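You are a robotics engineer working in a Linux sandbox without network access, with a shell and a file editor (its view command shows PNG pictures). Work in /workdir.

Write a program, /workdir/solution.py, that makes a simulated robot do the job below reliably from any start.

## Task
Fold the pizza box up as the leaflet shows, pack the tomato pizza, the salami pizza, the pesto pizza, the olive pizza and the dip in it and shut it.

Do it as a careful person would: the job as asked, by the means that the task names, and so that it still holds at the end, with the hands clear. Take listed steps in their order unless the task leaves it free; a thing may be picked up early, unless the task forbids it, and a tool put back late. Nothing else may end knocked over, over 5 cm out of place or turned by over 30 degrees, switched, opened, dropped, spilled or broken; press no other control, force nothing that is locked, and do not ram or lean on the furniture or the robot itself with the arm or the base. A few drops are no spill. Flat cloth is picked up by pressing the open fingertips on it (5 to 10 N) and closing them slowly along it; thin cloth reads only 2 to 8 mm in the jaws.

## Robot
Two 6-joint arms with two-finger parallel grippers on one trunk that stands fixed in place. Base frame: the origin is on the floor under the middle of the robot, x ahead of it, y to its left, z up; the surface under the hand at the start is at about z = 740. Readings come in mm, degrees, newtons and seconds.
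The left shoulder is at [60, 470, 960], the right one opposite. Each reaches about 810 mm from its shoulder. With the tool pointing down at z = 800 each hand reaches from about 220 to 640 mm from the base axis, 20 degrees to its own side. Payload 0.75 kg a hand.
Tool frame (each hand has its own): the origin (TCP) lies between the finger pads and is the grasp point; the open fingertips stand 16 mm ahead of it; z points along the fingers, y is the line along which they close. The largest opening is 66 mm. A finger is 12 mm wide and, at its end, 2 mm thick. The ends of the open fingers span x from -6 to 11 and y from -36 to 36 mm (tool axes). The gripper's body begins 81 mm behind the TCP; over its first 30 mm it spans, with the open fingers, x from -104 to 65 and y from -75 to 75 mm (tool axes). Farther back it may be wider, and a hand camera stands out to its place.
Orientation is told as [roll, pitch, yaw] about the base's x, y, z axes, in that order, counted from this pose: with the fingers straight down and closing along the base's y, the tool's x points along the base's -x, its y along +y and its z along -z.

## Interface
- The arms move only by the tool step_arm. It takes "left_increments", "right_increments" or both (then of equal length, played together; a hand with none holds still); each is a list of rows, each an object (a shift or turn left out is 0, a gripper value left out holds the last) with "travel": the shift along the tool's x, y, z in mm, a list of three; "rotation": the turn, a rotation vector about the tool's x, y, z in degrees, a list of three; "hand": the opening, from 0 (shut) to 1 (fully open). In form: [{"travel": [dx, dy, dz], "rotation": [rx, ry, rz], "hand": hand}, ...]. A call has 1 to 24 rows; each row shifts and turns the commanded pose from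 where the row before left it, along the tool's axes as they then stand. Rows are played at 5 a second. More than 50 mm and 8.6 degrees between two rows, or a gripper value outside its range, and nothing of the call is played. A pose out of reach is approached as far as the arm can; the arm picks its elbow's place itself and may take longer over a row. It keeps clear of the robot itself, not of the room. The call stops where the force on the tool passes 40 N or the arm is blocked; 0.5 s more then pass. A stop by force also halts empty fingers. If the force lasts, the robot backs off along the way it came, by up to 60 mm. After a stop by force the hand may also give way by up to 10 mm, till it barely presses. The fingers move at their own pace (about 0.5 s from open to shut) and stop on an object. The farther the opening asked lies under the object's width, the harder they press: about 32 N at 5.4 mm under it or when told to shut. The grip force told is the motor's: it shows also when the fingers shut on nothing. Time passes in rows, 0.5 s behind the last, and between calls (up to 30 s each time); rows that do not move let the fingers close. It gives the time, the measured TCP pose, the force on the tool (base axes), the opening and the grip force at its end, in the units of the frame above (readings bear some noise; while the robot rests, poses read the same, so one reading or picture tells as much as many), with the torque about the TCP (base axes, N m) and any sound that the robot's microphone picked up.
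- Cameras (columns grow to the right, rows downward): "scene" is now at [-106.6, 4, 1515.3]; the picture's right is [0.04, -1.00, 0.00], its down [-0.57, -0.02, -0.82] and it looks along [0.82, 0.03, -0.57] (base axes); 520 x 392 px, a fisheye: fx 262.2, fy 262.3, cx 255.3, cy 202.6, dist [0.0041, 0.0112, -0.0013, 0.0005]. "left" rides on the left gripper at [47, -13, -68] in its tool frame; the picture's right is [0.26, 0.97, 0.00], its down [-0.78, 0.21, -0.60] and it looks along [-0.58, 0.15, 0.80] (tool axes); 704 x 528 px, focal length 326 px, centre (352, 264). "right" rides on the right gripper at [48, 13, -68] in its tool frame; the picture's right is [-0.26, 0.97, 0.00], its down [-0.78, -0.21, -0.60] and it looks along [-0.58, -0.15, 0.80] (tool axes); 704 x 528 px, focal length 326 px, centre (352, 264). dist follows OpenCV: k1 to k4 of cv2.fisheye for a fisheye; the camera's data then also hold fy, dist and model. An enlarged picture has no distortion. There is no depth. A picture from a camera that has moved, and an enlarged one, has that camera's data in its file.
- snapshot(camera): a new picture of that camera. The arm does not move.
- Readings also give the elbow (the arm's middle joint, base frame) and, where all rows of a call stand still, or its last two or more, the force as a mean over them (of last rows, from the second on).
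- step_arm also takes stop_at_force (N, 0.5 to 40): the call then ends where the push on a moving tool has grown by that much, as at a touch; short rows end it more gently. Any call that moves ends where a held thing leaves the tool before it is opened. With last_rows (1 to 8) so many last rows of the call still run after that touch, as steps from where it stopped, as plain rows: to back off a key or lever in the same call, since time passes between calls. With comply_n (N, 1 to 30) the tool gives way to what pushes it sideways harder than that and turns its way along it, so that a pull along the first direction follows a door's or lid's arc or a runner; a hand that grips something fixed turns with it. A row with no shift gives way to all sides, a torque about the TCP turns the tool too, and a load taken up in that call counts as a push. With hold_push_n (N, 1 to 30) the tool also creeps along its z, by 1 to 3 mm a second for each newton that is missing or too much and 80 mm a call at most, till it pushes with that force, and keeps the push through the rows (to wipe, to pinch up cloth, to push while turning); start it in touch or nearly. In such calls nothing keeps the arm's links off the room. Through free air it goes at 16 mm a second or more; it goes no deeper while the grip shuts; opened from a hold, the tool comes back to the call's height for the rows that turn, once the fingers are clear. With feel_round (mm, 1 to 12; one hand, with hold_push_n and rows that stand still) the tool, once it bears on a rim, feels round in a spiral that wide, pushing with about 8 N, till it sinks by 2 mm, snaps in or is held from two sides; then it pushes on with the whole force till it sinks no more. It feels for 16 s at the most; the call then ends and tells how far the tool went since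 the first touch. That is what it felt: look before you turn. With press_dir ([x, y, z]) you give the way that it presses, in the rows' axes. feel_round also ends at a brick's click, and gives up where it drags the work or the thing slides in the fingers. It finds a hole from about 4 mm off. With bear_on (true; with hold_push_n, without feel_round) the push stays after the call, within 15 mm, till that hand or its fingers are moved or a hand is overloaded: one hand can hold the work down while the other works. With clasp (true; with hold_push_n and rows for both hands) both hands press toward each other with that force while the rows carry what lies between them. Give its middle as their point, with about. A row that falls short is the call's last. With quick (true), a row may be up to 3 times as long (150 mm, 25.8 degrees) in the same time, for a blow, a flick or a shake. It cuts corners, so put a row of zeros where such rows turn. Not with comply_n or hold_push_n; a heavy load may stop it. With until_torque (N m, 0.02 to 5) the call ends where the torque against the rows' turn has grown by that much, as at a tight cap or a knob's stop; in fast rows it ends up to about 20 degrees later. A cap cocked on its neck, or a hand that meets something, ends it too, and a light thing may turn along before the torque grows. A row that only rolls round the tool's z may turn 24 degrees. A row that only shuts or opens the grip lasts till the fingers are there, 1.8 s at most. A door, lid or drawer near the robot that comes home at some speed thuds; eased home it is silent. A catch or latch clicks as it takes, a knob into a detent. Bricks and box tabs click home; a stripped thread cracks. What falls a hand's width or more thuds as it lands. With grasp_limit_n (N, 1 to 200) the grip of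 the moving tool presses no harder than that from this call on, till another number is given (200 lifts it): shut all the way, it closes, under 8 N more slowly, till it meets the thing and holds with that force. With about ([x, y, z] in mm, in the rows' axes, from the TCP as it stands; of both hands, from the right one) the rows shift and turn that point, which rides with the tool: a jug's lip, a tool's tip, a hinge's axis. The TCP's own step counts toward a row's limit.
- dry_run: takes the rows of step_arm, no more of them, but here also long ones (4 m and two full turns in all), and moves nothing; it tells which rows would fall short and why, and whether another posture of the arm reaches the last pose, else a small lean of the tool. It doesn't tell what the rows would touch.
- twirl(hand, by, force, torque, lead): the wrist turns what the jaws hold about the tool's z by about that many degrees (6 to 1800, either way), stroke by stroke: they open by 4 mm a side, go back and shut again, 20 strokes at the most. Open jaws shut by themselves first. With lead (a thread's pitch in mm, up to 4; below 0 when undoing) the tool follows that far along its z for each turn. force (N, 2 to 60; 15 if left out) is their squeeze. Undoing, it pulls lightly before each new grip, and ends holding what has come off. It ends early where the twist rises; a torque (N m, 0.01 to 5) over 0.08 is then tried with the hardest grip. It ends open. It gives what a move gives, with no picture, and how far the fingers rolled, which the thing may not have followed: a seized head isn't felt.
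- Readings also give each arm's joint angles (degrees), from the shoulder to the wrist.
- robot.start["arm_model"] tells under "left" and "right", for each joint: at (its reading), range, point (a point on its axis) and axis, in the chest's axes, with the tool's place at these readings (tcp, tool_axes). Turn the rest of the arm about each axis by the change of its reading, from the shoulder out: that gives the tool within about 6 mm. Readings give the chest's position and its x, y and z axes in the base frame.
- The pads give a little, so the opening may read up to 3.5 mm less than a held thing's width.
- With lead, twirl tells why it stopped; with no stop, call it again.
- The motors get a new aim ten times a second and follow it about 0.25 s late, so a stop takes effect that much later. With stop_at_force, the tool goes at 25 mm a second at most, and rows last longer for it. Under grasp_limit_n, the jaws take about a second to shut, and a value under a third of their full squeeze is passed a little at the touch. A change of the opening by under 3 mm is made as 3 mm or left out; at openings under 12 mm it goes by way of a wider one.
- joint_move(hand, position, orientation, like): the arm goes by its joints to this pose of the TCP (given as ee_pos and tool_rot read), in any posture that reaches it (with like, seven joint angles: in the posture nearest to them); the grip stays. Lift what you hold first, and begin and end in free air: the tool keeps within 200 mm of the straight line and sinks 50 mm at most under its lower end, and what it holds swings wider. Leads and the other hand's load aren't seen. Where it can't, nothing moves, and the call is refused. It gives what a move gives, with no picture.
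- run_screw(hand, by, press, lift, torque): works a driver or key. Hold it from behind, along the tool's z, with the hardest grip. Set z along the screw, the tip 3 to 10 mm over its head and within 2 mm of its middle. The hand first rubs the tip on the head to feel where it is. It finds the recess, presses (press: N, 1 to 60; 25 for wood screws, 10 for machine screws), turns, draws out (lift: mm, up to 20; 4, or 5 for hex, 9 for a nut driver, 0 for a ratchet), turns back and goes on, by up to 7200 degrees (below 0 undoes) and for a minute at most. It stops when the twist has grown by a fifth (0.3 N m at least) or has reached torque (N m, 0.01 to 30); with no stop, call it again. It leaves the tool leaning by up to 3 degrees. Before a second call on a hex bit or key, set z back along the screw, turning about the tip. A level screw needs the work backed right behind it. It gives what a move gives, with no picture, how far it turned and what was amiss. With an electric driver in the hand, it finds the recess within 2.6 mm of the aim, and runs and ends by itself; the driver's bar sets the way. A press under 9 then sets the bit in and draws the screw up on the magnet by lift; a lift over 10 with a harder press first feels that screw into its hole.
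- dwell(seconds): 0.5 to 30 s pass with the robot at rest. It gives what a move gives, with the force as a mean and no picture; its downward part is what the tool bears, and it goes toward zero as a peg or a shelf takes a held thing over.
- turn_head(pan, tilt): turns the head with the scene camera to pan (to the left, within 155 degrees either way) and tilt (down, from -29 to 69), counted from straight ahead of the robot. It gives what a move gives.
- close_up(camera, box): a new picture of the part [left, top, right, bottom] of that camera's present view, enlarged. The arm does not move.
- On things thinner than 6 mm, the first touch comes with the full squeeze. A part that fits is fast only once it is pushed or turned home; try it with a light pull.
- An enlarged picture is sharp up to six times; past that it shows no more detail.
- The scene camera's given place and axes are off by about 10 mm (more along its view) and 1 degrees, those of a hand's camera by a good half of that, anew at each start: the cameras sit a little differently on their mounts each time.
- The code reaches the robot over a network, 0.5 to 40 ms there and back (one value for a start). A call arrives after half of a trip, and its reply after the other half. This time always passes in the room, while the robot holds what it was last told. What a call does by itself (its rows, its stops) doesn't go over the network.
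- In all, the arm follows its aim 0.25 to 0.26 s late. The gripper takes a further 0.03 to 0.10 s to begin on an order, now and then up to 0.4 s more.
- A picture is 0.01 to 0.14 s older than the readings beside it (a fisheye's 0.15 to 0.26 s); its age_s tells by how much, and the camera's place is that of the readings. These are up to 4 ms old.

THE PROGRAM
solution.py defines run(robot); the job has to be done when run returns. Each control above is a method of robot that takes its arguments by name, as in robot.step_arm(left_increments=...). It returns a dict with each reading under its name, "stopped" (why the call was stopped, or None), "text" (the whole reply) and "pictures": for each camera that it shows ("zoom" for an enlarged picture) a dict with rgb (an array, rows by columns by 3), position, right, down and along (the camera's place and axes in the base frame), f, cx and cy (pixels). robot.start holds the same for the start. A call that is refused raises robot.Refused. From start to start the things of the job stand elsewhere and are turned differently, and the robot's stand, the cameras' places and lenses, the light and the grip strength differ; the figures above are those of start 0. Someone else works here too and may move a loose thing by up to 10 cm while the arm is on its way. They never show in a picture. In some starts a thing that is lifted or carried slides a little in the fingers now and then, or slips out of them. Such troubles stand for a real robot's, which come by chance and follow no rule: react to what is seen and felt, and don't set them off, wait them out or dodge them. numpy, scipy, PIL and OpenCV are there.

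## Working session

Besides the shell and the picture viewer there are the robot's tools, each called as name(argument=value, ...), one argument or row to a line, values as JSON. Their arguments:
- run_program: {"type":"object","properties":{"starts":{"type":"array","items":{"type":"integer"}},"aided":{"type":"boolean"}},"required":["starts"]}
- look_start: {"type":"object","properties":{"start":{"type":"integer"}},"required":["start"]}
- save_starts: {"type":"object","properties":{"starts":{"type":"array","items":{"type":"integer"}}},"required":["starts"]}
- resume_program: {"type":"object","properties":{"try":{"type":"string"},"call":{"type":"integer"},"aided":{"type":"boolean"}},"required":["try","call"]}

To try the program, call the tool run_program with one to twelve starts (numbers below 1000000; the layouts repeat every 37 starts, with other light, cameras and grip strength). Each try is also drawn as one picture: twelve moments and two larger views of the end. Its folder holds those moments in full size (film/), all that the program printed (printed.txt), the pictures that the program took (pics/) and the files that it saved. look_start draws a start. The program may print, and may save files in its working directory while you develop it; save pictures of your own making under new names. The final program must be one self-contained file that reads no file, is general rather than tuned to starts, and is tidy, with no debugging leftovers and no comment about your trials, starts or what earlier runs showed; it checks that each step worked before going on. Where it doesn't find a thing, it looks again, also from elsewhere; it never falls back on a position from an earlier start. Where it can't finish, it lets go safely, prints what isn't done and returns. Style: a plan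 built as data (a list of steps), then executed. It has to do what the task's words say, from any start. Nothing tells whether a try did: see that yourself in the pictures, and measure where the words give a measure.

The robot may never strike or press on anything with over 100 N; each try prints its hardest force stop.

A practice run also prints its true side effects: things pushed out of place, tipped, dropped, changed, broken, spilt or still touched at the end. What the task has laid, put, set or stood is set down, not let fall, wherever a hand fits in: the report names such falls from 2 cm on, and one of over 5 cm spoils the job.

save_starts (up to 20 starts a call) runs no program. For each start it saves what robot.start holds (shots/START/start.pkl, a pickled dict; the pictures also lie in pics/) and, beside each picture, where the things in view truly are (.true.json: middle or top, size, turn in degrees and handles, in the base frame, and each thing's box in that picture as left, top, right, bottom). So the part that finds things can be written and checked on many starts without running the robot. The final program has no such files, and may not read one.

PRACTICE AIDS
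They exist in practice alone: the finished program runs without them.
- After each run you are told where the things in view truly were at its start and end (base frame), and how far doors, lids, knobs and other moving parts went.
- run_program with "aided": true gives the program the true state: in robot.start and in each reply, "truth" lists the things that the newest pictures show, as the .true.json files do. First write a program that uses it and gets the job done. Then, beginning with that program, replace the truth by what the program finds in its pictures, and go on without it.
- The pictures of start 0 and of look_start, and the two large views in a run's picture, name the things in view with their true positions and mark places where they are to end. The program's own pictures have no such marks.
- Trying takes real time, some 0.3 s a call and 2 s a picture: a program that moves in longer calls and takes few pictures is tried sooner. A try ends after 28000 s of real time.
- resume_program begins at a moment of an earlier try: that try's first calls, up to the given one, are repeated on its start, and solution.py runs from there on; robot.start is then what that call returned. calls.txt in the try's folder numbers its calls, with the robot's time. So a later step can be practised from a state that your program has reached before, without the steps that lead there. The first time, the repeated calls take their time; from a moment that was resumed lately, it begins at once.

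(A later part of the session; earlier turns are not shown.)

run_program(
  starts=[0],
  aided=true,
)

```text
start 0: the program ran to its end; ended at 3 s after 6 calls; force stops 0; side effects: none; picture: runs/003_start0/film.png
truly, at the start (base frame, mm): pizza box middle [361.0, -110.0, 741.0], turned -4.0 degrees; tomato pizza middle [613.0, 162.0, 759.0], turned -91.0 degrees; pizza box inside top [361.0, -108.0, 743.0], turned -4.0 degrees; salami pizza middle [606.0, 64.0, 759.0], turned -96.0 degrees; pesto pizza middle [599.0, -34.0, 759.0], turned -92.0 degrees; olive pizza middle [592.0, -131.0, 759.0], turned -97.0 degrees; dip middle [586.0, -222.0, 763.0], turned -94.0 degrees; pizza box lid middle [378.0, 118.0, 741.0], turned to 0.0 degrees (shut 90.0, open 0.0); pizza box left lid wing middle [277.0, 129.0, 741.0], turned to 0.0 degrees (shut 90.0, open 0.0); pizza box front wall middle [352.0, -226.0, 741.0], turned to -0.0 degrees (shut 90.0, open 0.0); pizza box left side middle [250.0, -101.0, 741.0], turned to 0.0 degrees (shut 90.0, open 0.0); pizza box back wall middle [370.0, 7.0, 741.0], turned to -0.0 degrees (shut 90.0, open 0.0); pizza box left front ear middle [241.0, -218.0, 741.0], turned to -0.0 degrees (shut 90.0, open 0.0); pizza box wall top middle [350.0, -254.0, 741.0], turned to -0.0 degrees (shut 90.0, open 0.0); pizza box left back ear middle [259.0, 15.0, 741.0], turned to 0.0 degrees (shut 90.0, open 0.0); pizza box lid flap middle [387.0, 225.0, 741.0], turned to 0.0 degrees (shut 90.0, open 0.0)
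truly, at the end (base frame, mm): pizza box middle [361.0, -110.0, 741.0], turned -4.0 degrees; tomato pizza middle [613.0, 162.0, 759.0], turned -91.0 degrees; pizza box inside top [361.0, -108.0, 743.0], turned -4.0 degrees; salami pizza middle [606.0, 64.0, 759.0], turned -96.0 degrees; pesto pizza middle [599.0, -34.0, 759.0], turned -92.0 degrees; olive pizza middle [592.0, -131.0, 759.0], turned -97.0 degrees; dip middle [586.0, -222.0, 763.0], turned -94.0 degrees; battery barrel middle [348.0, -447.0, 783.0], turned -90.0 degrees; slim battery middle [348.0, -499.0, 769.0], turned 180.0 degrees; microphone handle middle [468.0, -457.0, 792.0], turned -90.0 degrees; slim battery middle [348.0, -539.0, 769.0], turned 180.0 degrees; cell holder middle [348.0, -487.0, 753.0], turned -90.0 degrees; pizza box lid flap middle [387.0, 225.0, 741.0], turned to 0.0 degrees (shut 90.0, open 0.0); pizza box inner wall middle [348.0, -282.0, 741.0], turned to 0.0 degrees (shut 90.0, open 0.0); pizza box wall top middle [350.0, -254.0, 741.0], turned to -0.0 degrees (shut 90.0, open 0.0); six-sided ring middle [498.0, -542.0, 744.0], turned -90.0 degrees
truly, parts that move: pizza box lid turns from 90 (shut) to 0 (open) degrees: 0 at the start, 0 to 0 on the way, 0 at the end; pizza box left lid wing turns from 90 (shut) to 0 (open) degrees: 0 at the start, 0 to 0 on the way, 0 at the end; pizza box front wall turns from 90 (shut) to 0 (open) degrees: -0 at the start, -0 to -0 on the way, -0 at the end; pizza box left side turns from 90 (shut) to 0 (open) degrees: 0 at the start, 0 to 0 on the way, 0 at the end; pizza box back wall turns from 90 (shut) to 0 (open) degrees: -0 at the start, -0 to -0 on the way, -0 at the end; pizza box left front ear turns from 90 (shut)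 to 0 (open) degrees: -0 at the start, -0 to -0 on the way, -0 at the end; pizza box wall top turns from 90 (shut) to 0 (open) degrees: -0 at the start, -0 to -0 on the way, -0 at the end; pizza box left back ear turns from 90 (shut) to 0 (open) degrees: 0 at the start, 0 to 0 on the way, 0 at the end
clock: 1.9
left_ee_pos: [341.4, 382.5, 1049.7]
left_tool_rot: [0.1, 1.1, -0.2]
left_force: [3.4, -1.4, 1.9]
left_wrist_torque: [0.02, 0.13, 0.01]
left_width: 66.0
left_grasp_force: 0.1
left_joint angles: [17.1, -11.4, 0.0, 104.6, 0.3, 88.0, 16.9]
left_elbow: [59.0, 470.1, 1266.2]
right_ee_pos: [319.0, -438.4, 1053.8]
right_tool_rot: [0.2, 0.8, 0.1]
right_force: [3.7, 0.8, 0.8]
right_wrist_torque: [0.05, -0.09, 0.02]
right_width: 66.0
right_grasp_force: 0.1
right_joint angles: [6.7, -18.0, 0.0, 109.9, 0.3, 88.9, 6.6]
right_elbow: [24.1, -473.9, 1263.9]
left joints allow a turn about the tool's z of: [190.0, -150.0]
right joints allow a turn about the tool's z of: [160.0, -180.0]
chest position: [0.0, -0.0, 960.0]
chest axes: [[1.0, 0.0, 0.0], [0.0, 1.0, 0.0], [0.0, 0.0, 1.0]]
head pan, tilt: [2.3, 34.9]
dict_keys(['stopped', 'text', 'clock', 'left_ee_pos', 'left_tool_rot', 'left_force', 'left_wrist_torque', 'left_width', 'left_grasp_force', 'left_joint angles', 'left_elbow', 'right_ee_pos', 'right_tool_rot', 'right_force', 'right_wrist_torque', 'right_width', 'right_grasp_force', 'right_joint angles', 'right_elbow', "left joints allow a turn about the tool's z of", "right joints allow a turn about the tool's z of", 'chest position', 'chest axes', 'head pan, tilt', 'truth', 'pictures']) dict_keys([])
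7.40 times; it has an f, cx and cy of its own
```

View /workdir/m.png

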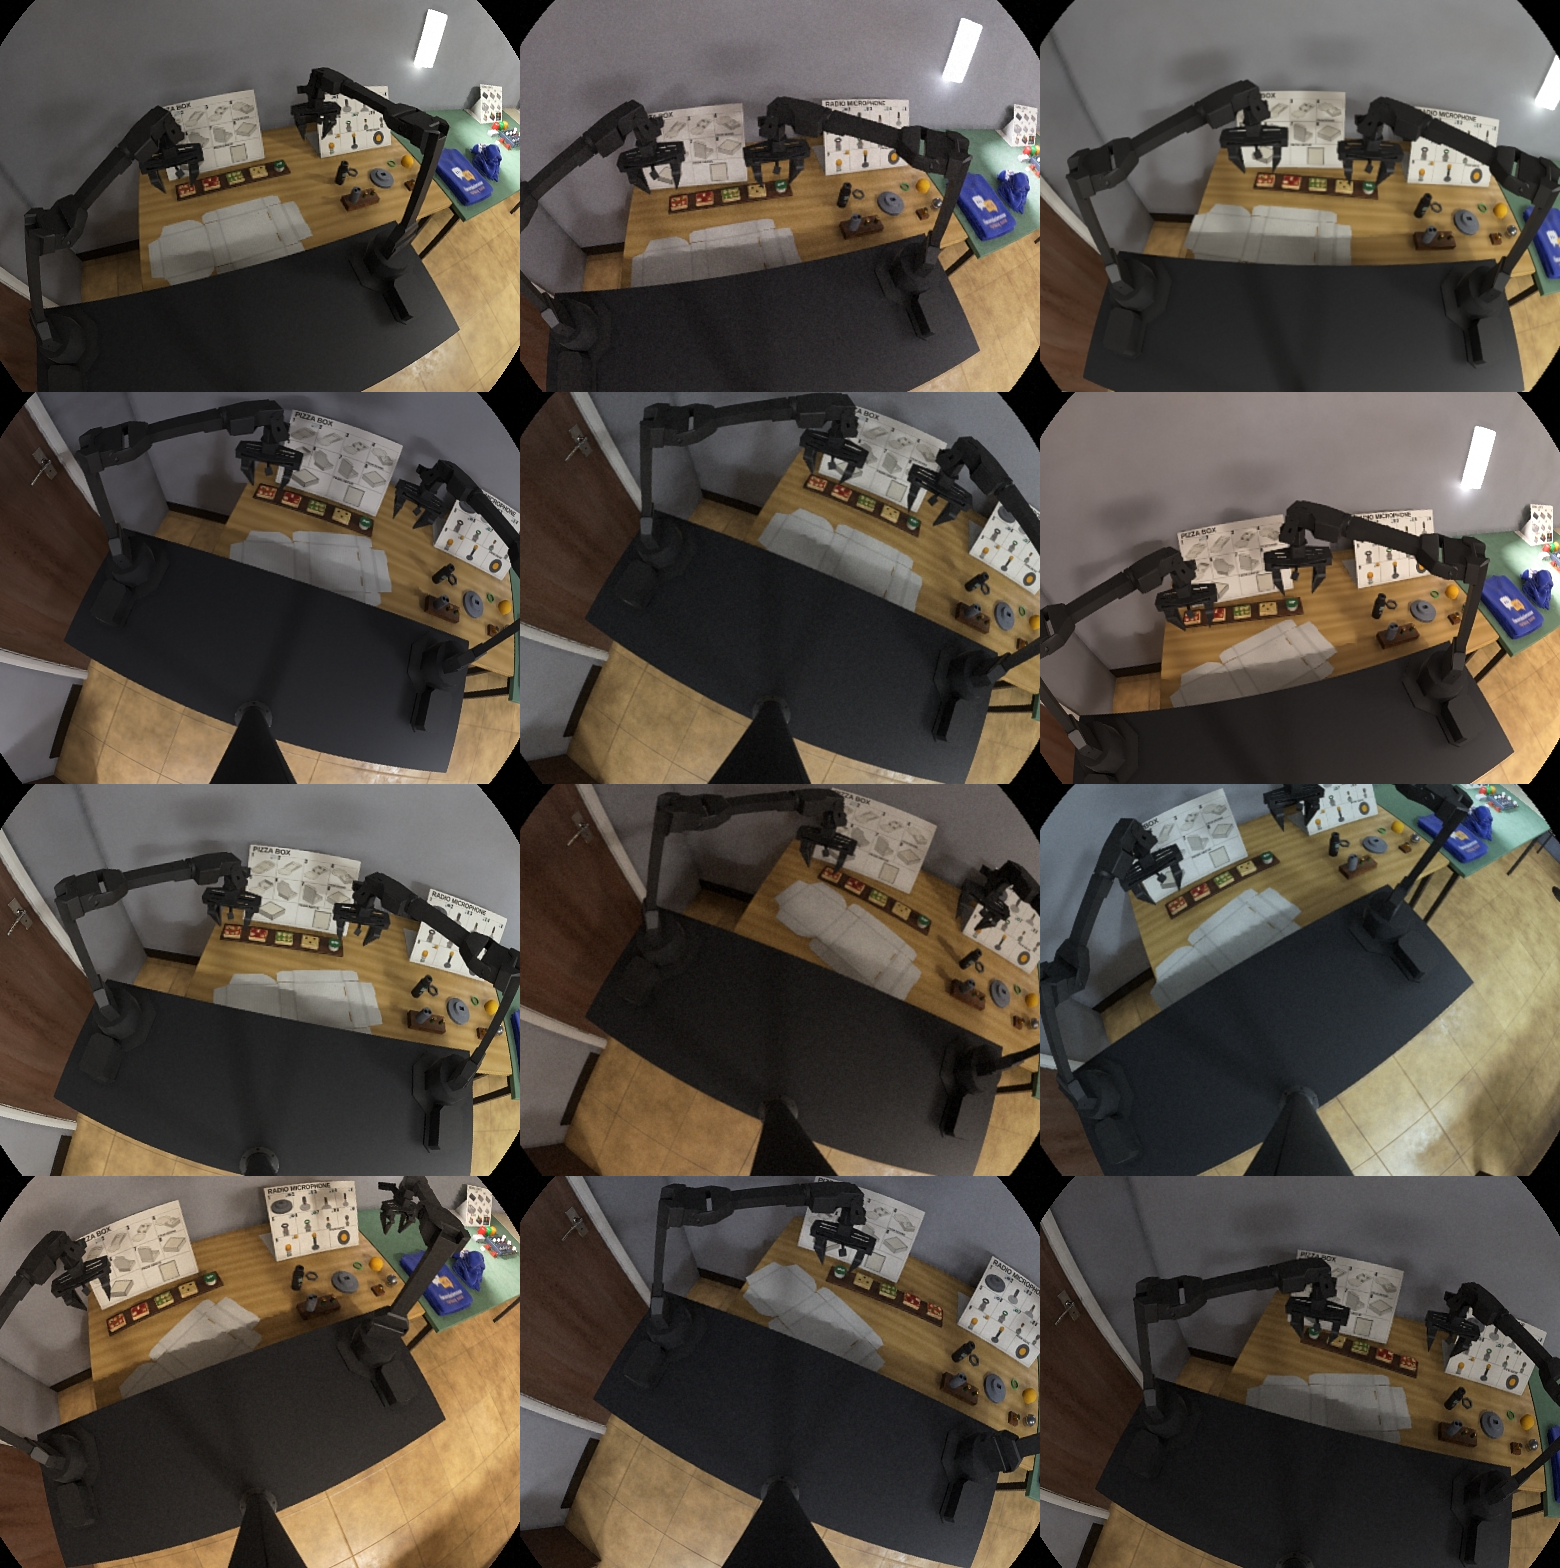

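```bash
cd /workdir; ls runs/003_start0/pics; cat runs/003_start0/pics/*zoom.json
```

```text
000_left.json
000_left.png
000_right.json
000_right.png
000_scene.json
000_scene.png
003_scene.json
003_scene.png
004_zoom.json
004_zoom.png
005_zoom.json
005_zoom.png
006_zoom.json
006_zoom.png
{"position": [-115.1, 0.0, 1498.3], "right": [0.0008, -1.0, 0.0], "down": [-0.7079, -0.0006, -0.7063], "along": [0.7063, 0.0006, -0.7079], "f": 1077.7, "cx": 216.2, "cy": 424.2, "age_s": 0.158}{"position": [-115.1, 0.0, 1498.3], "right": [0.0008, -1.0, 0.0], "down": [-0.7079, -0.0006, -0.7063], "along": [0.7063, 0.0006, -0.7079], "f": 574.2, "cx": 217.2, "cy": 68.6, "age_s": 0.188}{"position": [-115.1, 0.0, 1498.3], "right": [0.0008, -1.0, 0.0], "down": [-0.7079, -0.0006, -0.7063], "along": [0.7063, 0.0006, -0.7079], "f": 1939.8, "cx": 339.2, "cy": 678.6, "age_s": 0.175}
```

View /workdir/runs/003_start0/pics/004_zoom.png

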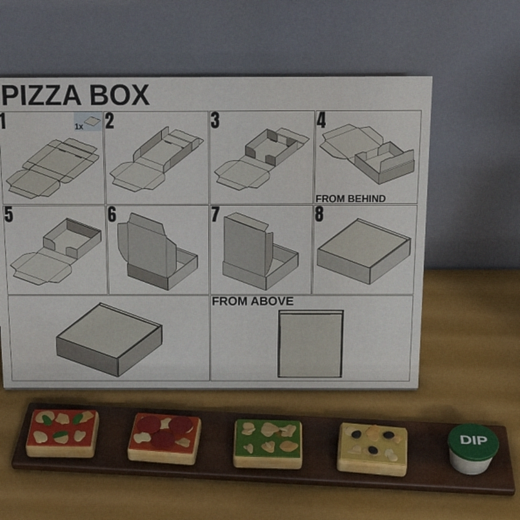

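View /workdir/runs/003_start0/pics/005_zoom.png

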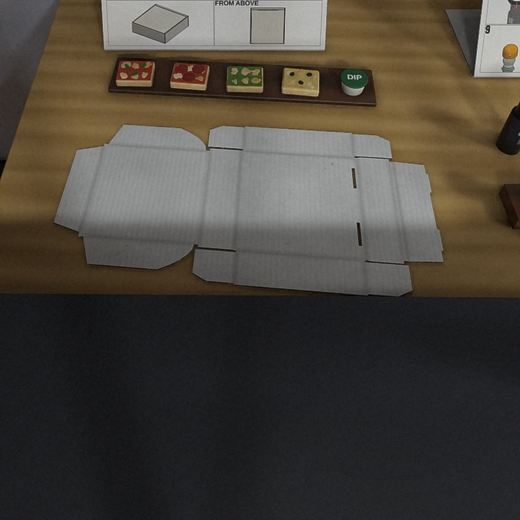

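```bash
cd /workdir; cat > lib0.py <<'E'
import numpy as np
from scipy.spatial.transform import Rotation as Rot
R0=np.diag([-1.,1,-1])
def rot_of(rpy): return Rot.from_euler('xyz',rpy,degrees=True).as_matrix()@R0
def rpy_of(R): return Rot.from_matrix(R@R0.T).as_euler('xyz',degrees=True)
E
cat > solution.py <<'E'
import numpy as np
from scipy.spatial.transform import Rotation as Rot
R0=np.diag([-1.,1,-1])
def rot_of(rpy): return Rot.from_euler('xyz',rpy,degrees=True).as_matrix()@R0
def rpy_of(R): return Rot.from_matrix(R@R0.T).as_euler('xyz',degrees=True)
def run(robot):
    st={h:(np.array(robot.start[h+'_ee_pos']),rot_of(robot.start[h+'_tool_rot'])) for h in('left','right')}
    def go(h,p,rpy):
        p0,Ra=st[h]; Rb=rot_of(rpy); p=np.array(p,float)
        rv=Rot.from_matrix(Ra.T@Rb).as_rotvec()
        n=int(max(np.linalg.norm(p-p0)/30,np.degrees(np.linalg.norm(rv))/7))+1
        rows=[]
        for i in range(n):
            Ri=Ra@Rot.from_rotvec(rv*i/n).as_matrix()
            rows.append({'travel':list(Ri.T@(p-p0)/n),'rotation':list(np.degrees(rv)/n)})
        for i in range(0,n,24): r=robot.step_arm(**{h+'_increments':rows[i:i+24]})
        st[h]=(p,Rb)
        print(h,p,rpy,r[h+'_ee_pos'],r[h+'_tool_rot'],r[h+'_force'],r['stopped'])
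        return r
    go('left',[340,380,1050],[0,0,0])
    go('right',[480,0,950],[0,-20,0])
    robot.snapshot(camera='right')
    for b in ([150,130,350,280],[300,130,500,280],[450,130,650,280],[150,230,350,380],[300,230,500,380],[450,230,650,380]):
        robot.close_up(camera='right',box=b)
    go('right',[400,-150,1000],[0,30,0])
    robot.snapshot(camera='right')
    go('right',[400,50,1000],[0,30,0])
    robot.snapshot(camera='right')
E
```

```text
(no output)
```

run_program(
  starts=[0],
  aided=true,
)

```text
start 0: the program ran to its end; ended at 8 s after 13 calls; force stops 0; side effects: none; picture: runs/004_start0/film.png
truly, at the start (base frame, mm): pizza box middle [361.0, -110.0, 741.0], turned -4.0 degrees; tomato pizza middle [613.0, 162.0, 759.0], turned -91.0 degrees; pizza box inside top [361.0, -108.0, 743.0], turned -4.0 degrees; salami pizza middle [606.0, 64.0, 759.0], turned -96.0 degrees; pesto pizza middle [599.0, -34.0, 759.0], turned -92.0 degrees; olive pizza middle [592.0, -131.0, 759.0], turned -97.0 degrees; dip middle [586.0, -222.0, 763.0], turned -94.0 degrees; pizza box lid middle [378.0, 118.0, 741.0], turned to 0.0 degrees (shut 90.0, open 0.0); pizza box left lid wing middle [277.0, 129.0, 741.0], turned to 0.0 degrees (shut 90.0, open 0.0); pizza box front wall middle [352.0, -226.0, 741.0], turned to -0.0 degrees (shut 90.0, open 0.0); pizza box left side middle [250.0, -101.0, 741.0], turned to 0.0 degrees (shut 90.0, open 0.0); pizza box back wall middle [370.0, 7.0, 741.0], turned to -0.0 degrees (shut 90.0, open 0.0); pizza box left front ear middle [241.0, -218.0, 741.0], turned to -0.0 degrees (shut 90.0, open 0.0); pizza box wall top middle [350.0, -254.0, 741.0], turned to -0.0 degrees (shut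 90.0, open 0.0); pizza box left back ear middle [259.0, 15.0, 741.0], turned to 0.0 degrees (shut 90.0, open 0.0); pizza box lid flap middle [387.0, 225.0, 741.0], turned to 0.0 degrees (shut 90.0, open 0.0)
truly, at the end (base frame, mm): pizza box middle [361.0, -110.0, 741.0], turned -4.0 degrees; tomato pizza middle [613.0, 162.0, 759.0], turned -91.0 degrees; pizza box inside top [361.0, -108.0, 743.0], turned -4.0 degrees; salami pizza middle [606.0, 64.0, 759.0], turned -96.0 degrees; pesto pizza middle [599.0, -34.0, 759.0], turned -92.0 degrees; olive pizza middle [592.0, -131.0, 759.0], turned -97.0 degrees; dip middle [586.0, -222.0, 763.0], turned -94.0 degrees; pizza box right side middle [472.0, -118.0, 741.0], turned to 0.0 degrees (shut 90.0, open 0.0); pizza box front wall middle [352.0, -226.0, 741.0], turned to -0.0 degrees (shut 90.0, open 0.0); pizza box back wall middle [370.0, 7.0, 741.0], turned to -0.0 degrees (shut 90.0, open 0.0); pizza box right front ear middle [463.0, -235.0, 741.0], turned to -0.0 degrees (shut 90.0, open 0.0); pizza box wall top middle [350.0, -254.0, 741.0], turned to -0.0 degrees (shut 90.0, open 0.0); pizza box left side middle [250.0, -101.0, 741.0], turned to 0.0 degrees (shut 90.0, open 0.0); pizza box right back ear middle [481.0, -2.0, 741.0], turned to 0.0 degrees (shut 90.0, open 0.0); pizza box inner wall middle [348.0, -282.0, 741.0], turned to 0.0 degrees (shut 90.0, open 0.0); pizza box left front ear middle [241.0, -218.0, 741.0], turned to -0.0 degrees (shut 90.0, open 0.0)
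truly, parts that move: pizza box lid turns from 90 (shut) to 0 (open) degrees: 0 at the start, 0 to 0 on the way, 0 at the end; pizza box left lid wing turns from 90 (shut) to 0 (open) degrees: 0 at the start, 0 to 0 on the way, 0 at the end; pizza box front wall turns from 90 (shut) to 0 (open) degrees: -0 at the start, -0 to -0 on the way, -0 at the end; pizza box left side turns from 90 (shut) to 0 (open) degrees: 0 at the start, 0 to 0 on the way, 0 at the end; pizza box back wall turns from 90 (shut) to 0 (open) degrees: -0 at the start, -0 to -0 on the way, -0 at the end; pizza box left front ear turns from 90 (shut) to 0 (open) degrees: -0 at the start, -0 to -0 on the way, -0 at the end; pizza box wall top turns from 90 (shut) to 0 (open) degrees: -0 at the start, -0 to -0 on the way, -0 at the end; pizza box left back ear turns from 90 (shut) to 0 (open) degrees: 0 at the start, 0 to 0 on the way, 0 at the end
left [ 340.  380. 1050.] [0, 0, 0] [341.2, 379.9, 1046.6] [-0.4, 0.7, 0.1] [3.4, -1.5, 1.9] None
right [480.   0. 950.] [0, -20, 0] [470.7, -10.0, 958.3] [0.2, -18.6, -0.3] [-2.6, -2.6, -1.1] None
right [ 400. -150. 1000.] [0, 30, 0] [394.5, -155.1, 993.3] [-1.1, 31.9, -0.8] [5.9, 4.3, 0.4] None
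right [ 400.   50. 1000.] [0, 30, 0] [392.3, -119.7, 1008.8] [0.4, 30.8, -0.2] [-5.9, -4.8, -2.4] None
```

```bash
cd /workdir; ls runs/004_start0/pics; python3 - <<'E'
import cv2,numpy as np,glob
fs=sorted(glob.glob('/workdir/runs/004_start0/pics/*right.png'))[1:]
cv2.imwrite('/workdir/m.png',np.hstack([cv2.imread(f) for f in fs]))
fs=sorted(glob.glob('/workdir/runs/004_start0/pics/*zoom.png'))
ims=[cv2.rotate(cv2.imread(f),cv2.ROTATE_180) for f in fs][::-1]
print([i.shape for i in ims])
cv2.imwrite('/workdir/m2.png',np.vstack([np.hstack(ims[:3]),np.hstack(ims[3:])]))
E
```

```text
000_left.json
000_left.png
000_right.json
000_right.png
000_scene.json
000_scene.png
003_right.json
003_right.png
004_zoom.json
004_zoom.png
005_zoom.json
005_zoom.png
007_zoom.json
007_zoom.png
008_zoom.json
008_zoom.png
009_zoom.json
009_zoom.png
010_zoom.json
010_zoom.png
012_right.json
012_right.png
014_right.json
014_right.png
[(528, 704, 3), (528, 704, 3), (528, 704, 3), (528, 704, 3), (528, 704, 3), (528, 704, 3)]
```

View /workdir/m.png

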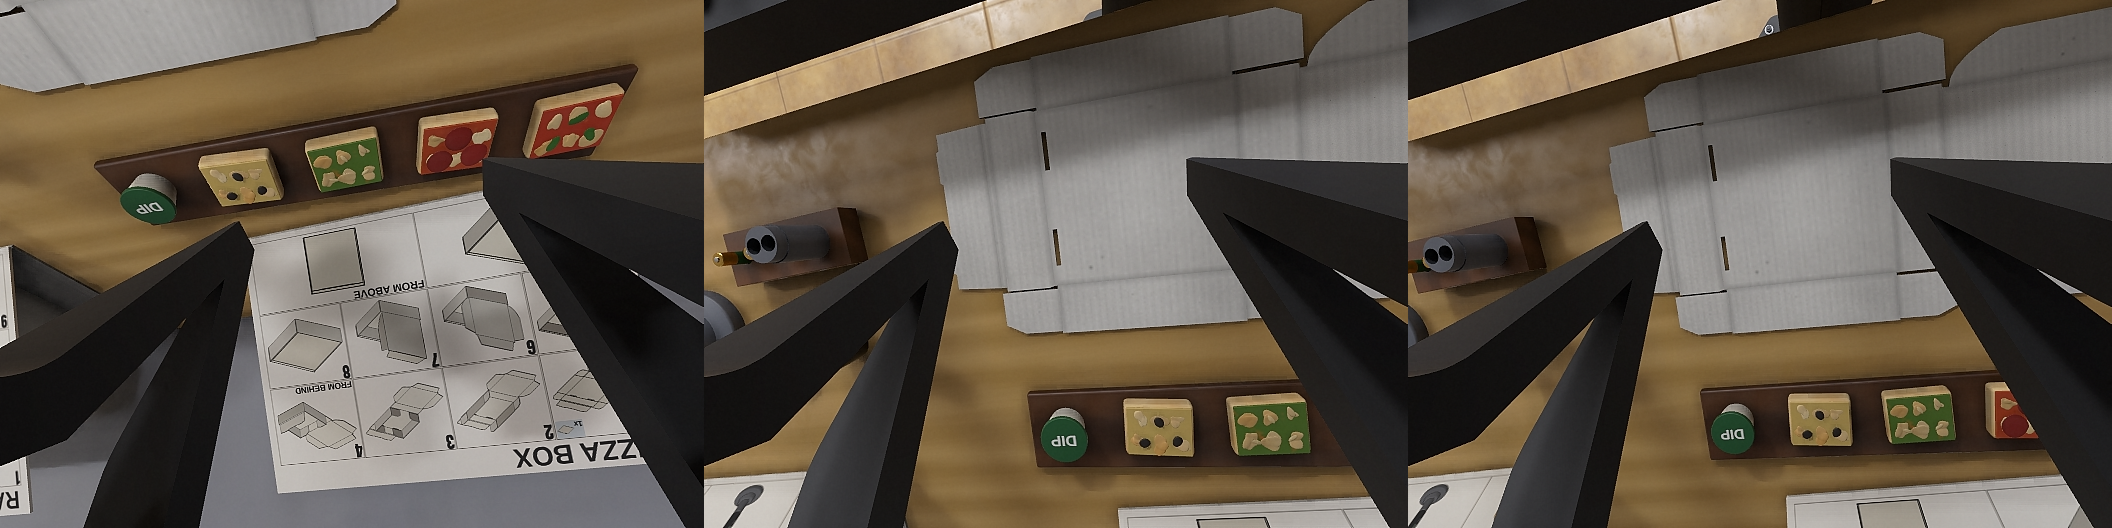

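```bash
cd /workdir; python3 - <<'E'
s=open('solution.py').read()
i=s.index("    go('right',[480,0,950]")
s=s[:i]+"""    go('right',[470,20,900],[0,-35,0])
    r=robot.snapshot(camera='right')
    robot.turn_head(pan=0,tilt=40)
    go('right',[340,-380,1050],[0,0,0])
    robot.turn_head(pan=0,tilt=45)
    for j in range(2):
        for i in range(4):
            x=205+i*24.5;y=131+j*21
            robot.close_up(camera='scene',box=[x-2,y-2,x+27,y+25])
    go('left',[470,100,900],[0,-35,0])
    r=robot.snapshot(camera='left')
"""
open('solution.py','w').write(s)
E
```

```text
(no output)
```

run_program(
  starts=[0],
)

```text
start 0: the program ran to its end; ended at 14 s after 16 calls; force stops 0; side effects: none; picture: runs/005_start0/film.png
truly, at the start (base frame, mm): pizza box middle [361.0, -110.0, 741.0], turned -4.0 degrees; tomato pizza middle [613.0, 162.0, 759.0], turned -91.0 degrees; pizza box inside top [361.0, -108.0, 743.0], turned -4.0 degrees; salami pizza middle [606.0, 64.0, 759.0], turned -96.0 degrees; pesto pizza middle [599.0, -34.0, 759.0], turned -92.0 degrees; olive pizza middle [592.0, -131.0, 759.0], turned -97.0 degrees; dip middle [586.0, -222.0, 763.0], turned -94.0 degrees; pizza box lid middle [378.0, 118.0, 741.0], turned to 0.0 degrees (shut 90.0, open 0.0); pizza box left lid wing middle [277.0, 129.0, 741.0], turned to 0.0 degrees (shut 90.0, open 0.0); pizza box front wall middle [352.0, -226.0, 741.0], turned to -0.0 degrees (shut 90.0, open 0.0); pizza box left side middle [250.0, -101.0, 741.0], turned to 0.0 degrees (shut 90.0, open 0.0); pizza box back wall middle [370.0, 7.0, 741.0], turned to -0.0 degrees (shut 90.0, open 0.0); pizza box left front ear middle [241.0, -218.0, 741.0], turned to -0.0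 degrees (shut 90.0, open 0.0); pizza box wall top middle [350.0, -254.0, 741.0], turned to -0.0 degrees (shut 90.0, open 0.0); pizza box left back ear middle [259.0, 15.0, 741.0], turned to 0.0 degrees (shut 90.0, open 0.0); pizza box lid flap middle [387.0, 225.0, 741.0], turned to 0.0 degrees (shut 90.0, open 0.0)
truly, at the end (base frame, mm): pizza box middle [361.0, -110.0, 741.0], turned -4.0 degrees; tomato pizza middle [613.0, 162.0, 759.0], turned -91.0 degrees; pizza box inside top [361.0, -108.0, 743.0], turned -4.0 degrees; salami pizza middle [606.0, 64.0, 759.0], turned -96.0 degrees; pesto pizza middle [599.0, -34.0, 759.0], turned -92.0 degrees; olive pizza middle [592.0, -131.0, 759.0], turned -97.0 degrees; dip middle [586.0, -222.0, 763.0], turned -94.0 degrees; pizza box right lid wing middle [480.0, 114.0, 741.0], turned to 0.0 degrees (shut 90.0, open 0.0); pizza box lid middle [378.0, 118.0, 741.0], turned to 0.0 degrees (shut 90.0, open 0.0); pizza box right back ear middle [481.0, -2.0, 741.0], turned to 0.0 degrees (shut 90.0, open 0.0); pizza box back wall middle [370.0, 7.0, 741.0], turned to -0.0 degrees (shut 90.0, open 0.0); pizza box lid flap middle [387.0, 225.0, 741.0], turned to 0.0 degrees (shut 90.0, open 0.0); serving board middle [607.0, -28.0, 745.0], turned -94.0 degrees; pizza box left lid wing middle [277.0, 129.0, 741.0], turned to 0.0 degrees (shut 90.0, open 0.0); battery barrel middle [348.0, -447.0, 783.0], turned -90.0 degrees; pizza box right side middle [472.0, -118.0, 741.0], turned to 0.0 degrees (shut 90.0, open 0.0)
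truly, parts that move: pizza box lid turns from 90 (shut) to 0 (open) degrees: 0 at the start, 0 to 0 on the way, 0 at the end; pizza box left lid wing turns from 90 (shut) to 0 (open) degrees: 0 at the start, 0 to 0 on the way, 0 at the end; pizza box front wall turns from 90 (shut) to 0 (open) degrees: -0 at the start, -0 to -0 on the way, -0 at the end; pizza box left side turns from 90 (shut) to 0 (open) degrees: 0 at the start, 0 to 0 on the way, 0 at the end; pizza box back wall turns from 90 (shut) to 0 (open) degrees: -0 at the start, -0 to -0 on the way, -0 at the end; pizza box left front ear turns from 90 (shut) to 0 (open) degrees: -0 at the start, -0 to -0 on the way, -0 at the end; pizza box wall top turns from 90 (shut) to 0 (open) degrees: -0 at the start, -0 to -0 on the way, -0 at the end; pizza box left back ear turns from 90 (shut) to 0 (open) degrees: 0 at the start, 0 to 0 on the way, 0 at the end
left [ 340.  380. 1050.] [0, 0, 0] [341.2, 379.7, 1046.6] [-0.4, 0.7, 0.1] [3.4, -1.5, 1.9] None
right [470.  20. 900.] [0, -35, 0] [469.4, 16.1, 902.4] [-0.2, -34.4, 0.0] [-2.8, -5.7, 0.3] None
right [ 340. -380. 1050.] [0, 0, 0] [343.7, -377.9, 1046.2] [0.4, 0.3, -0.2] [3.3, 1.7, 0.2] None
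left [470. 100. 900.] [0, -35, 0] [468.0, 104.4, 904.4] [-0.2, -34.5, 0.4] [-1.5, 2.7, 0.1] None
```

```bash
cd /workdir; python3 - <<'E'
import cv2,numpy as np,glob
d='/workdir/runs/005_start0/pics/'
fs=sorted(glob.glob(d+'*right.png'))[1:]+sorted(glob.glob(d+'*left.png'))[1:]
cv2.imwrite('/workdir/m.png',np.hstack([cv2.rotate(cv2.imread(f),cv2.ROTATE_180) for f in fs]))
fs=sorted(glob.glob(d+'*zoom.png'))
ims=[cv2.imread(f) for f in fs]
print([i.shape for i in ims])
cv2.imwrite('/workdir/m2.png',np.vstack([np.hstack(ims[:4]),np.hstack(ims[4:])]))
E
```

```text
[(520, 520, 3), (520, 520, 3), (520, 520, 3), (520, 520, 3), (520, 520, 3), (520, 520, 3), (520, 520, 3), (520, 520, 3)]
```

View /workdir/m2.png

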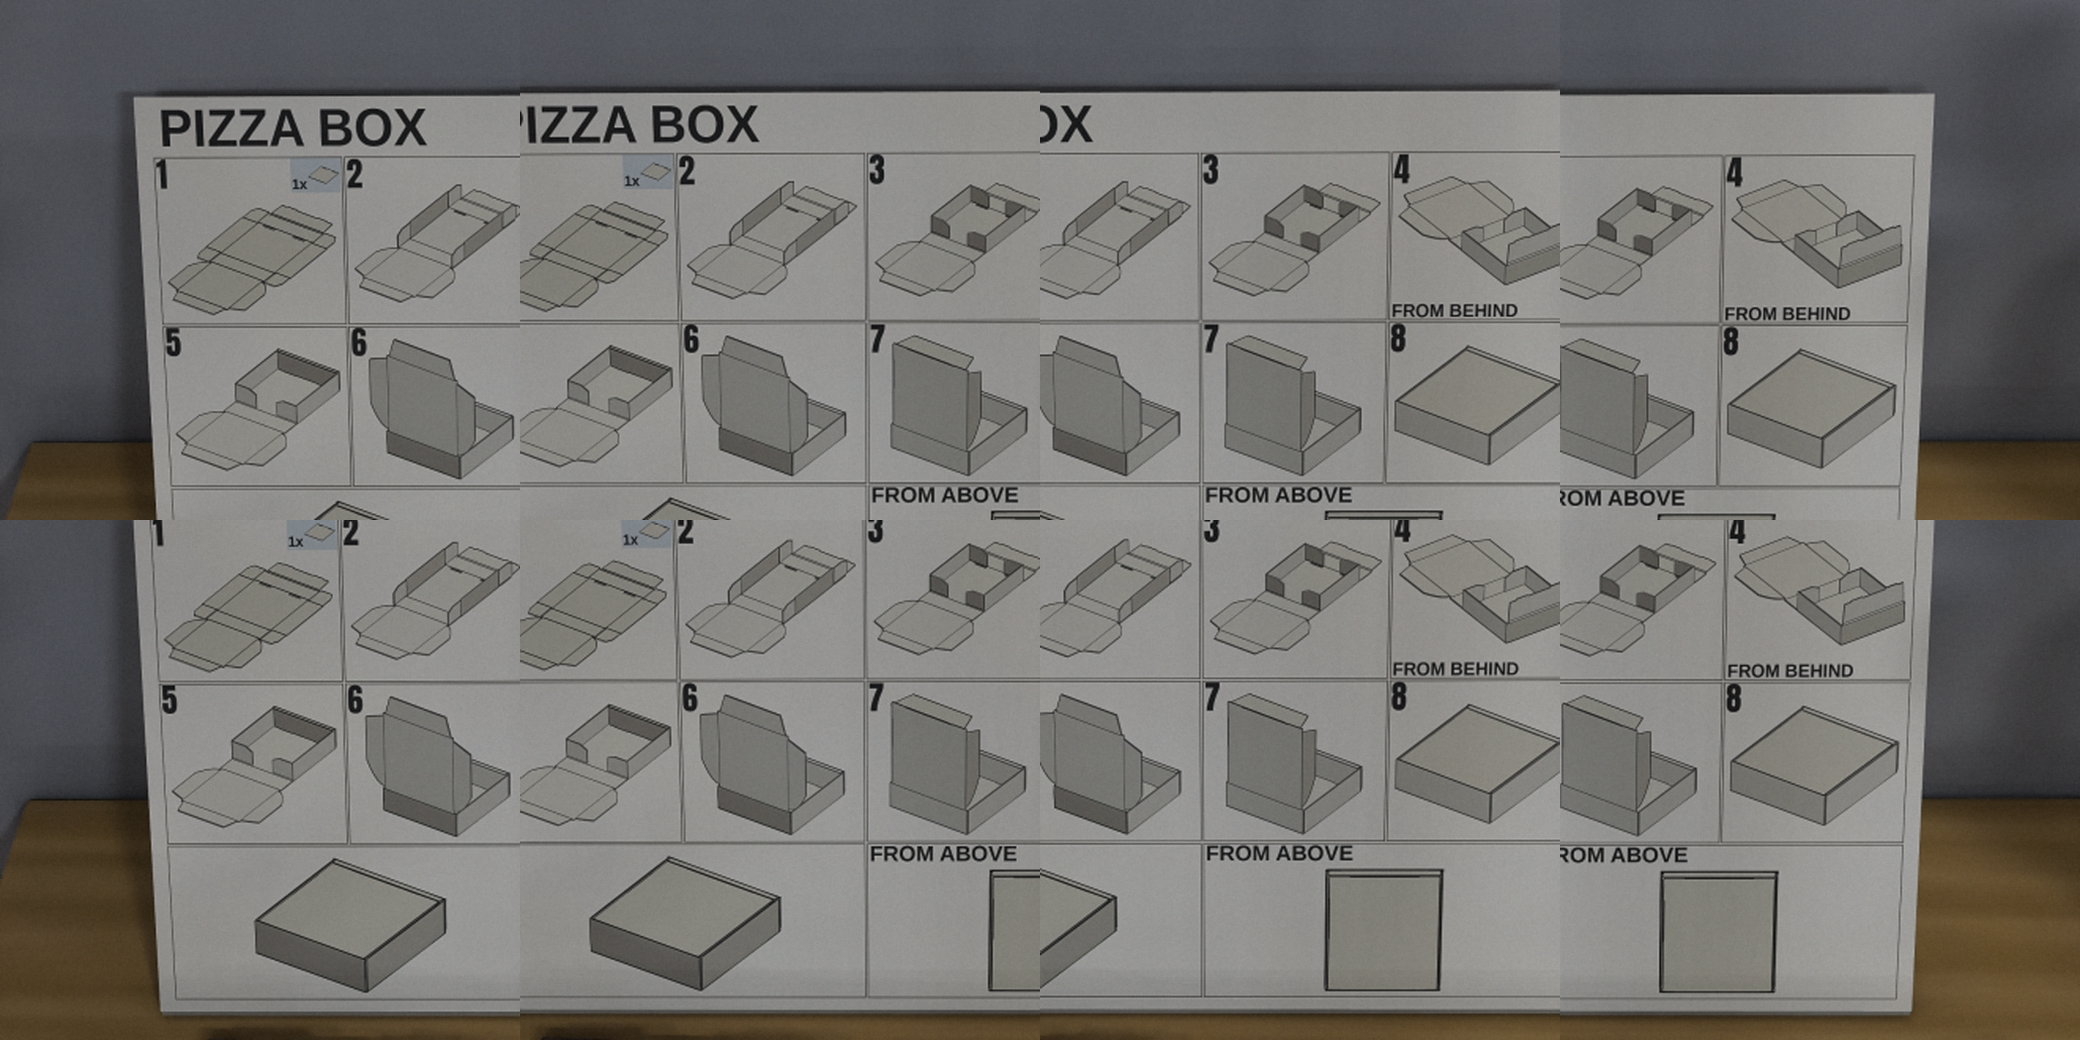

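```bash
cd /workdir; cat > geo.py <<'E'
import json,glob,numpy as np,collections
from scipy.optimize import least_squares
obs=[]
for s in range(20):
    T={}
    for f in sorted(glob.glob(f'shots/{s}/pics/*.true.json')):
        for t in json.load(open(f))['things']: T[t['name']]=t
    for n,t in T.items():
        if n.startswith('pizza box') and 'centre' in t:
            obs.append((s,n+' c',t['centre']))
            if 'pivot' in t: obs.append((s,n+' p',t['pivot']))
            for h in t.get('handles',[]): obs.append((s,n+' h',h))
    if s==0: P=[]
    P.append(T['pizza box']['centre'][:2]+[np.radians(T['pizza box']['yaw'])])
P=np.array(P); names=sorted({o[1] for o in obs})
def f(x):
    p=x[:60].reshape(20,3); L=x[60:].reshape(-1,2); r=[]
    for s,n,c in obs:
        l=L[names.index(n)]; a=p[s,2]
        r+=[p[s,0]+np.cos(a)*l[0]-np.sin(a)*l[1]-c[0],p[s,1]+np.sin(a)*l[0]+np.cos(a)*l[1]-c[1]]
    r+=list(100*L[names.index('pizza box c')])+[100*L[names.index('pizza box lid c')][0]]+list((p[:,2]-P[:,2])*20)
    return r
R=least_squares(f,np.r_[P.ravel(),np.zeros(len(names)*2)])
for n,l in zip(names,R.x[60:].reshape(-1,2)): print(n,l.round(1),sum(o[1]==n for o in obs))
p=R.x[:60].reshape(20,3); print(p[0,:2],np.degrees(p[0,2]))
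np.save('poses20.npy',p)
E
python3 geo.py
python3 - <<'E'
s=open('/workdir/solution.py').read()
i=s.index("    go('right',[470,20,900]")
s=s[:i]+"""    go('right',[340,-380,1050],[0,0,0])
    robot.turn_head(pan=0,tilt=58)
    r=robot.snapshot(camera='scene')
    for i in range(3):
        robot.close_up(camera='scene',box=[180+i*55,175,270+i*55,265])
    go('right',[380,-200,940],[0,30,0])
    r=robot.snapshot(camera='right')
    r=robot.close_up(camera='right',box=[150,130,300,280])
    r=robot.close_up(camera='right',box=[420,110,570,260])
    r=robot.step_arm(right_increments=[{'hand':0}]*4)
    r=robot.snapshot(camera='right')
    go('right',[380,-200,800],[60,0,0])
    go('left',[380,0,900],[-60,0,0])
    r=robot.snapshot(camera='left')
    r=robot.close_up(camera='scene',box=[240,140,350,250])
"""
open('/workdir/solution.py','w').write(s)
E
```

```text
pizza box back wall c [ -0.  116.7] 16
pizza box back wall p [-0.1 91.5] 16
pizza box c [0. 0.] 20
pizza box front wall c [  -0.  -116.9] 14
pizza box front wall p [ -0.  -91.7] 14
pizza box inner wall c [   0.  -173.2] 13
pizza box inner wall h [  -0.  -189.8] 13
pizza box inner wall p [-1.000e-01 -1.484e+02] 13
pizza box left back ear c [-111.2  116.3] 5
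pizza box left back ear h [-101.5  137.7] 5
pizza box left back ear p [-112.4   88.2] 5
pizza box left front ear c [-111.7 -117.3] 8
pizza box left front ear h [-101.7 -140.3] 8
pizza box left front ear p [-112.4  -88.3] 8
pizza box left lid wing c [-101.5  231.4] 4
pizza box left lid wing h [-115.8  242.8] 4
pizza box left lid wing p [-82.1 228. ] 4
pizza box left side c [-1.117e+02 -1.000e-01] 7
pizza box left side p [-86.7  -0.1] 7
pizza box lid c [ -0.  228.1] 14
pizza box lid flap c [2.000e-01 3.353e+02] 8
pizza box lid flap h [  0.4 348.5] 8
pizza box lid flap p [1.000e-01 3.148e+02] 8
pizza box lid p [1.000e-01 1.415e+02] 14
pizza box right back ear c [111.5 116.2] 15
pizza box right back ear h [107.1 137.5] 15
pizza box right back ear p [112.2  88.1] 15
pizza box right front ear c [ 111.3 -117.5] 10
pizza box right front ear h [ 107.2 -140.4] 10
pizza box right front ear p [112.1 -88.3] 10
pizza box right lid wing c [101.7 231.5] 14
pizza box right lid wing h [116.  243.1] 14
pizza box right lid wing p [ 82.1 228.3] 14
pizza box right side c [111.6  -0. ] 13
pizza box right side p [86.3 -0. ] 13
pizza box wall top c [-1.000e-01 -1.452e+02] 14
pizza box wall top p [-1.000e-01 -1.418e+02] 14
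[ 361.13894198 -109.57099622] -4.341706930475993
```

run_program(
  starts=[0],
  aided=true,
)

```text
start 0: the program ran to its end; ended at 16 s after 17 calls; force stops 0; side effects: none; picture: runs/006_start0/film.png
truly, at the start (base frame, mm): pizza box middle [361.0, -110.0, 741.0], turned -4.0 degrees; tomato pizza middle [613.0, 162.0, 759.0], turned -91.0 degrees; pizza box inside top [361.0, -108.0, 743.0], turned -4.0 degrees; salami pizza middle [606.0, 64.0, 759.0], turned -96.0 degrees; pesto pizza middle [599.0, -34.0, 759.0], turned -92.0 degrees; olive pizza middle [592.0, -131.0, 759.0], turned -97.0 degrees; dip middle [586.0, -222.0, 763.0], turned -94.0 degrees; pizza box lid middle [378.0, 118.0, 741.0], turned to 0.0 degrees (shut 90.0, open 0.0); pizza box left lid wing middle [277.0, 129.0, 741.0], turned to 0.0 degrees (shut 90.0, open 0.0); pizza box front wall middle [352.0, -226.0, 741.0], turned to -0.0 degrees (shut 90.0, open 0.0); pizza box left side middle [250.0, -101.0, 741.0], turned to 0.0 degrees (shut 90.0, open 0.0); pizza box back wall middle [370.0, 7.0, 741.0], turned to -0.0 degrees (shut 90.0, open 0.0); pizza box left front ear middle [241.0, -218.0, 741.0], turned to -0.0 degrees (shut 90.0, open 0.0); pizza box wall top middle [350.0, -254.0, 741.0], turned to -0.0 degrees (shut 90.0, open 0.0); pizza box left back ear middle [259.0, 15.0, 741.0], turned to 0.0 degrees (shut 90.0, open 0.0); pizza box lid flap middle [387.0, 225.0, 741.0], turned to 0.0 degrees (shut 90.0, open 0.0)
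truly, at the end (base frame, mm): pizza box middle [361.0, -110.0, 741.0], turned -4.0 degrees; tomato pizza middle [613.0, 162.0, 759.0], turned -91.0 degrees; pizza box inside top [361.0, -108.0, 743.0], turned -4.0 degrees; salami pizza middle [606.0, 64.0, 759.0], turned -96.0 degrees; pesto pizza middle [599.0, -34.0, 759.0], turned -92.0 degrees; olive pizza middle [592.0, -131.0, 759.0], turned -97.0 degrees; dip middle [586.0, -222.0, 763.0], turned -94.0 degrees; pizza box front wall middle [352.0, -226.0, 741.0], turned to -0.0 degrees (shut 90.0, open 0.0); pizza box wall top middle [350.0, -254.0, 741.0], turned to -0.0 degrees (shut 90.0, open 0.0); pizza box inner wall middle [348.0, -282.0, 741.0], turned to 0.0 degrees (shut 90.0, open 0.0); pizza box right front ear middle [463.0, -235.0, 741.0], turned to -0.0 degrees (shut 90.0, open 0.0); pizza box right side middle [472.0, -118.0, 741.0], turned to 0.0 degrees (shut 90.0, open 0.0); pizza box left front ear middle [241.0, -218.0, 741.0], turned to -0.0 degrees (shut 90.0, open 0.0); pizza box back wall middle [370.0, 7.0, 741.0], turned to -0.0 degrees (shut 90.0, open 0.0); pizza box left side middle [250.0, -101.0, 741.0], turned to 0.0 degrees (shut 90.0, open 0.0); pizza box right back ear middle [481.0, -2.0, 741.0], turned to 0.0 degrees (shut 90.0, open 0.0)
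truly, parts that move: pizza box lid turns from 90 (shut) to 0 (open) degrees: 0 at the start, 0 to 0 on the way, 0 at the end; pizza box left lid wing turns from 90 (shut) to 0 (open) degrees: 0 at the start, 0 to 0 on the way, 0 at the end; pizza box front wall turns from 90 (shut) to 0 (open) degrees: -0 at the start, -0 to -0 on the way, -0 at the end; pizza box left side turns from 90 (shut) to 0 (open) degrees: 0 at the start, 0 to 0 on the way, 0 at the end; pizza box back wall turns from 90 (shut) to 0 (open) degrees: -0 at the start, -0 to -0 on the way, -0 at the end; pizza box left front ear turns from 90 (shut) to 0 (open) degrees: -0 at the start, -0 to -0 on the way, -0 at the end; pizza box wall top turns from 90 (shut) to 0 (open) degrees: -0 at the start, -0 to -0 on the way, -0 at the end; pizza box left back ear turns from 90 (shut) to 0 (open) degrees: 0 at the start, 0 to 0 on the way, 0 at the end
left [ 340.  380. 1050.] [0, 0, 0] [341.2, 380.1, 1046.7] [-0.4, 0.7, 0.1] [3.4, -1.5, 1.9] None
right [ 340. -380. 1050.] [0, 0, 0] [341.8, -379.0, 1046.9] [0.0, 0.7, 0.1] [4.1, 1.2, 2.0] None
right [ 380. -200.  940.] [0, 30, 0] [380.3, -201.1, 942.6] [0.4, 29.6, 0.4] [-4.5, -1.8, -0.2] None
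right [ 380. -200.  800.] [60, 0, 0] [383.5, -195.3, 806.0] [60.3, -0.9, 0.5] [1.1, 0.5, 0.5] None
left [380.   0. 900.] [-60, 0, 0] [379.0, 3.9, 903.9] [-59.9, 0.0, 0.3] [-2.4, 3.6, 0.6] None
```

```bash
cd /workdir; cat > mont.py <<'E'
import cv2,numpy as np,glob,sys
def mont(fs,cols,h=None,out='/workdir/m.png',label=True):
    ims=[]
    for f in fs:
        im=cv2.imread(f) if isinstance(f,str) else f
        if h: im=cv2.resize(im,(int(im.shape[1]*h/im.shape[0]),h),interpolation=cv2.INTER_AREA)
        if label and isinstance(f,str): cv2.putText(im,f.split('/')[-1][:-4],(4,14),0,0.5,(0,255,255),1)
        ims.append(im)
    H=max(i.shape[0] for i in ims);W=max(i.shape[1] for i in ims)
    rows=-(-len(ims)//cols); M=np.zeros((rows*H,cols*W,3),np.uint8)
    for k,i in enumerate(ims): M[k//cols*H:k//cols*H+i.shape[0],k%cols*W:k%cols*W+i.shape[1]]=i
    cv2.imwrite(out,M)
if __name__=='__main__':
    cols=int(sys.argv[1]);h=int(sys.argv[2]); mont(sys.argv[3:],cols,h)
E
ls runs/006_start0/pics/*.png; python3 mont.py 3 480 $(ls runs/006_start0/pics/*.png | tail -n +5)
```

```text
runs/006_start0/pics/000_left.png
runs/006_start0/pics/000_right.png
runs/006_start0/pics/000_scene.png
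runs/006_start0/pics/005_scene.png
runs/006_start0/pics/006_zoom.png
runs/006_start0/pics/007_zoom.png
runs/006_start0/pics/008_zoom.png
runs/006_start0/pics/010_right.png
runs/006_start0/pics/011_zoom.png
runs/006_start0/pics/012_zoom.png
runs/006_start0/pics/014_right.png
runs/006_start0/pics/018_left.png
runs/006_start0/pics/019_zoom.png
```

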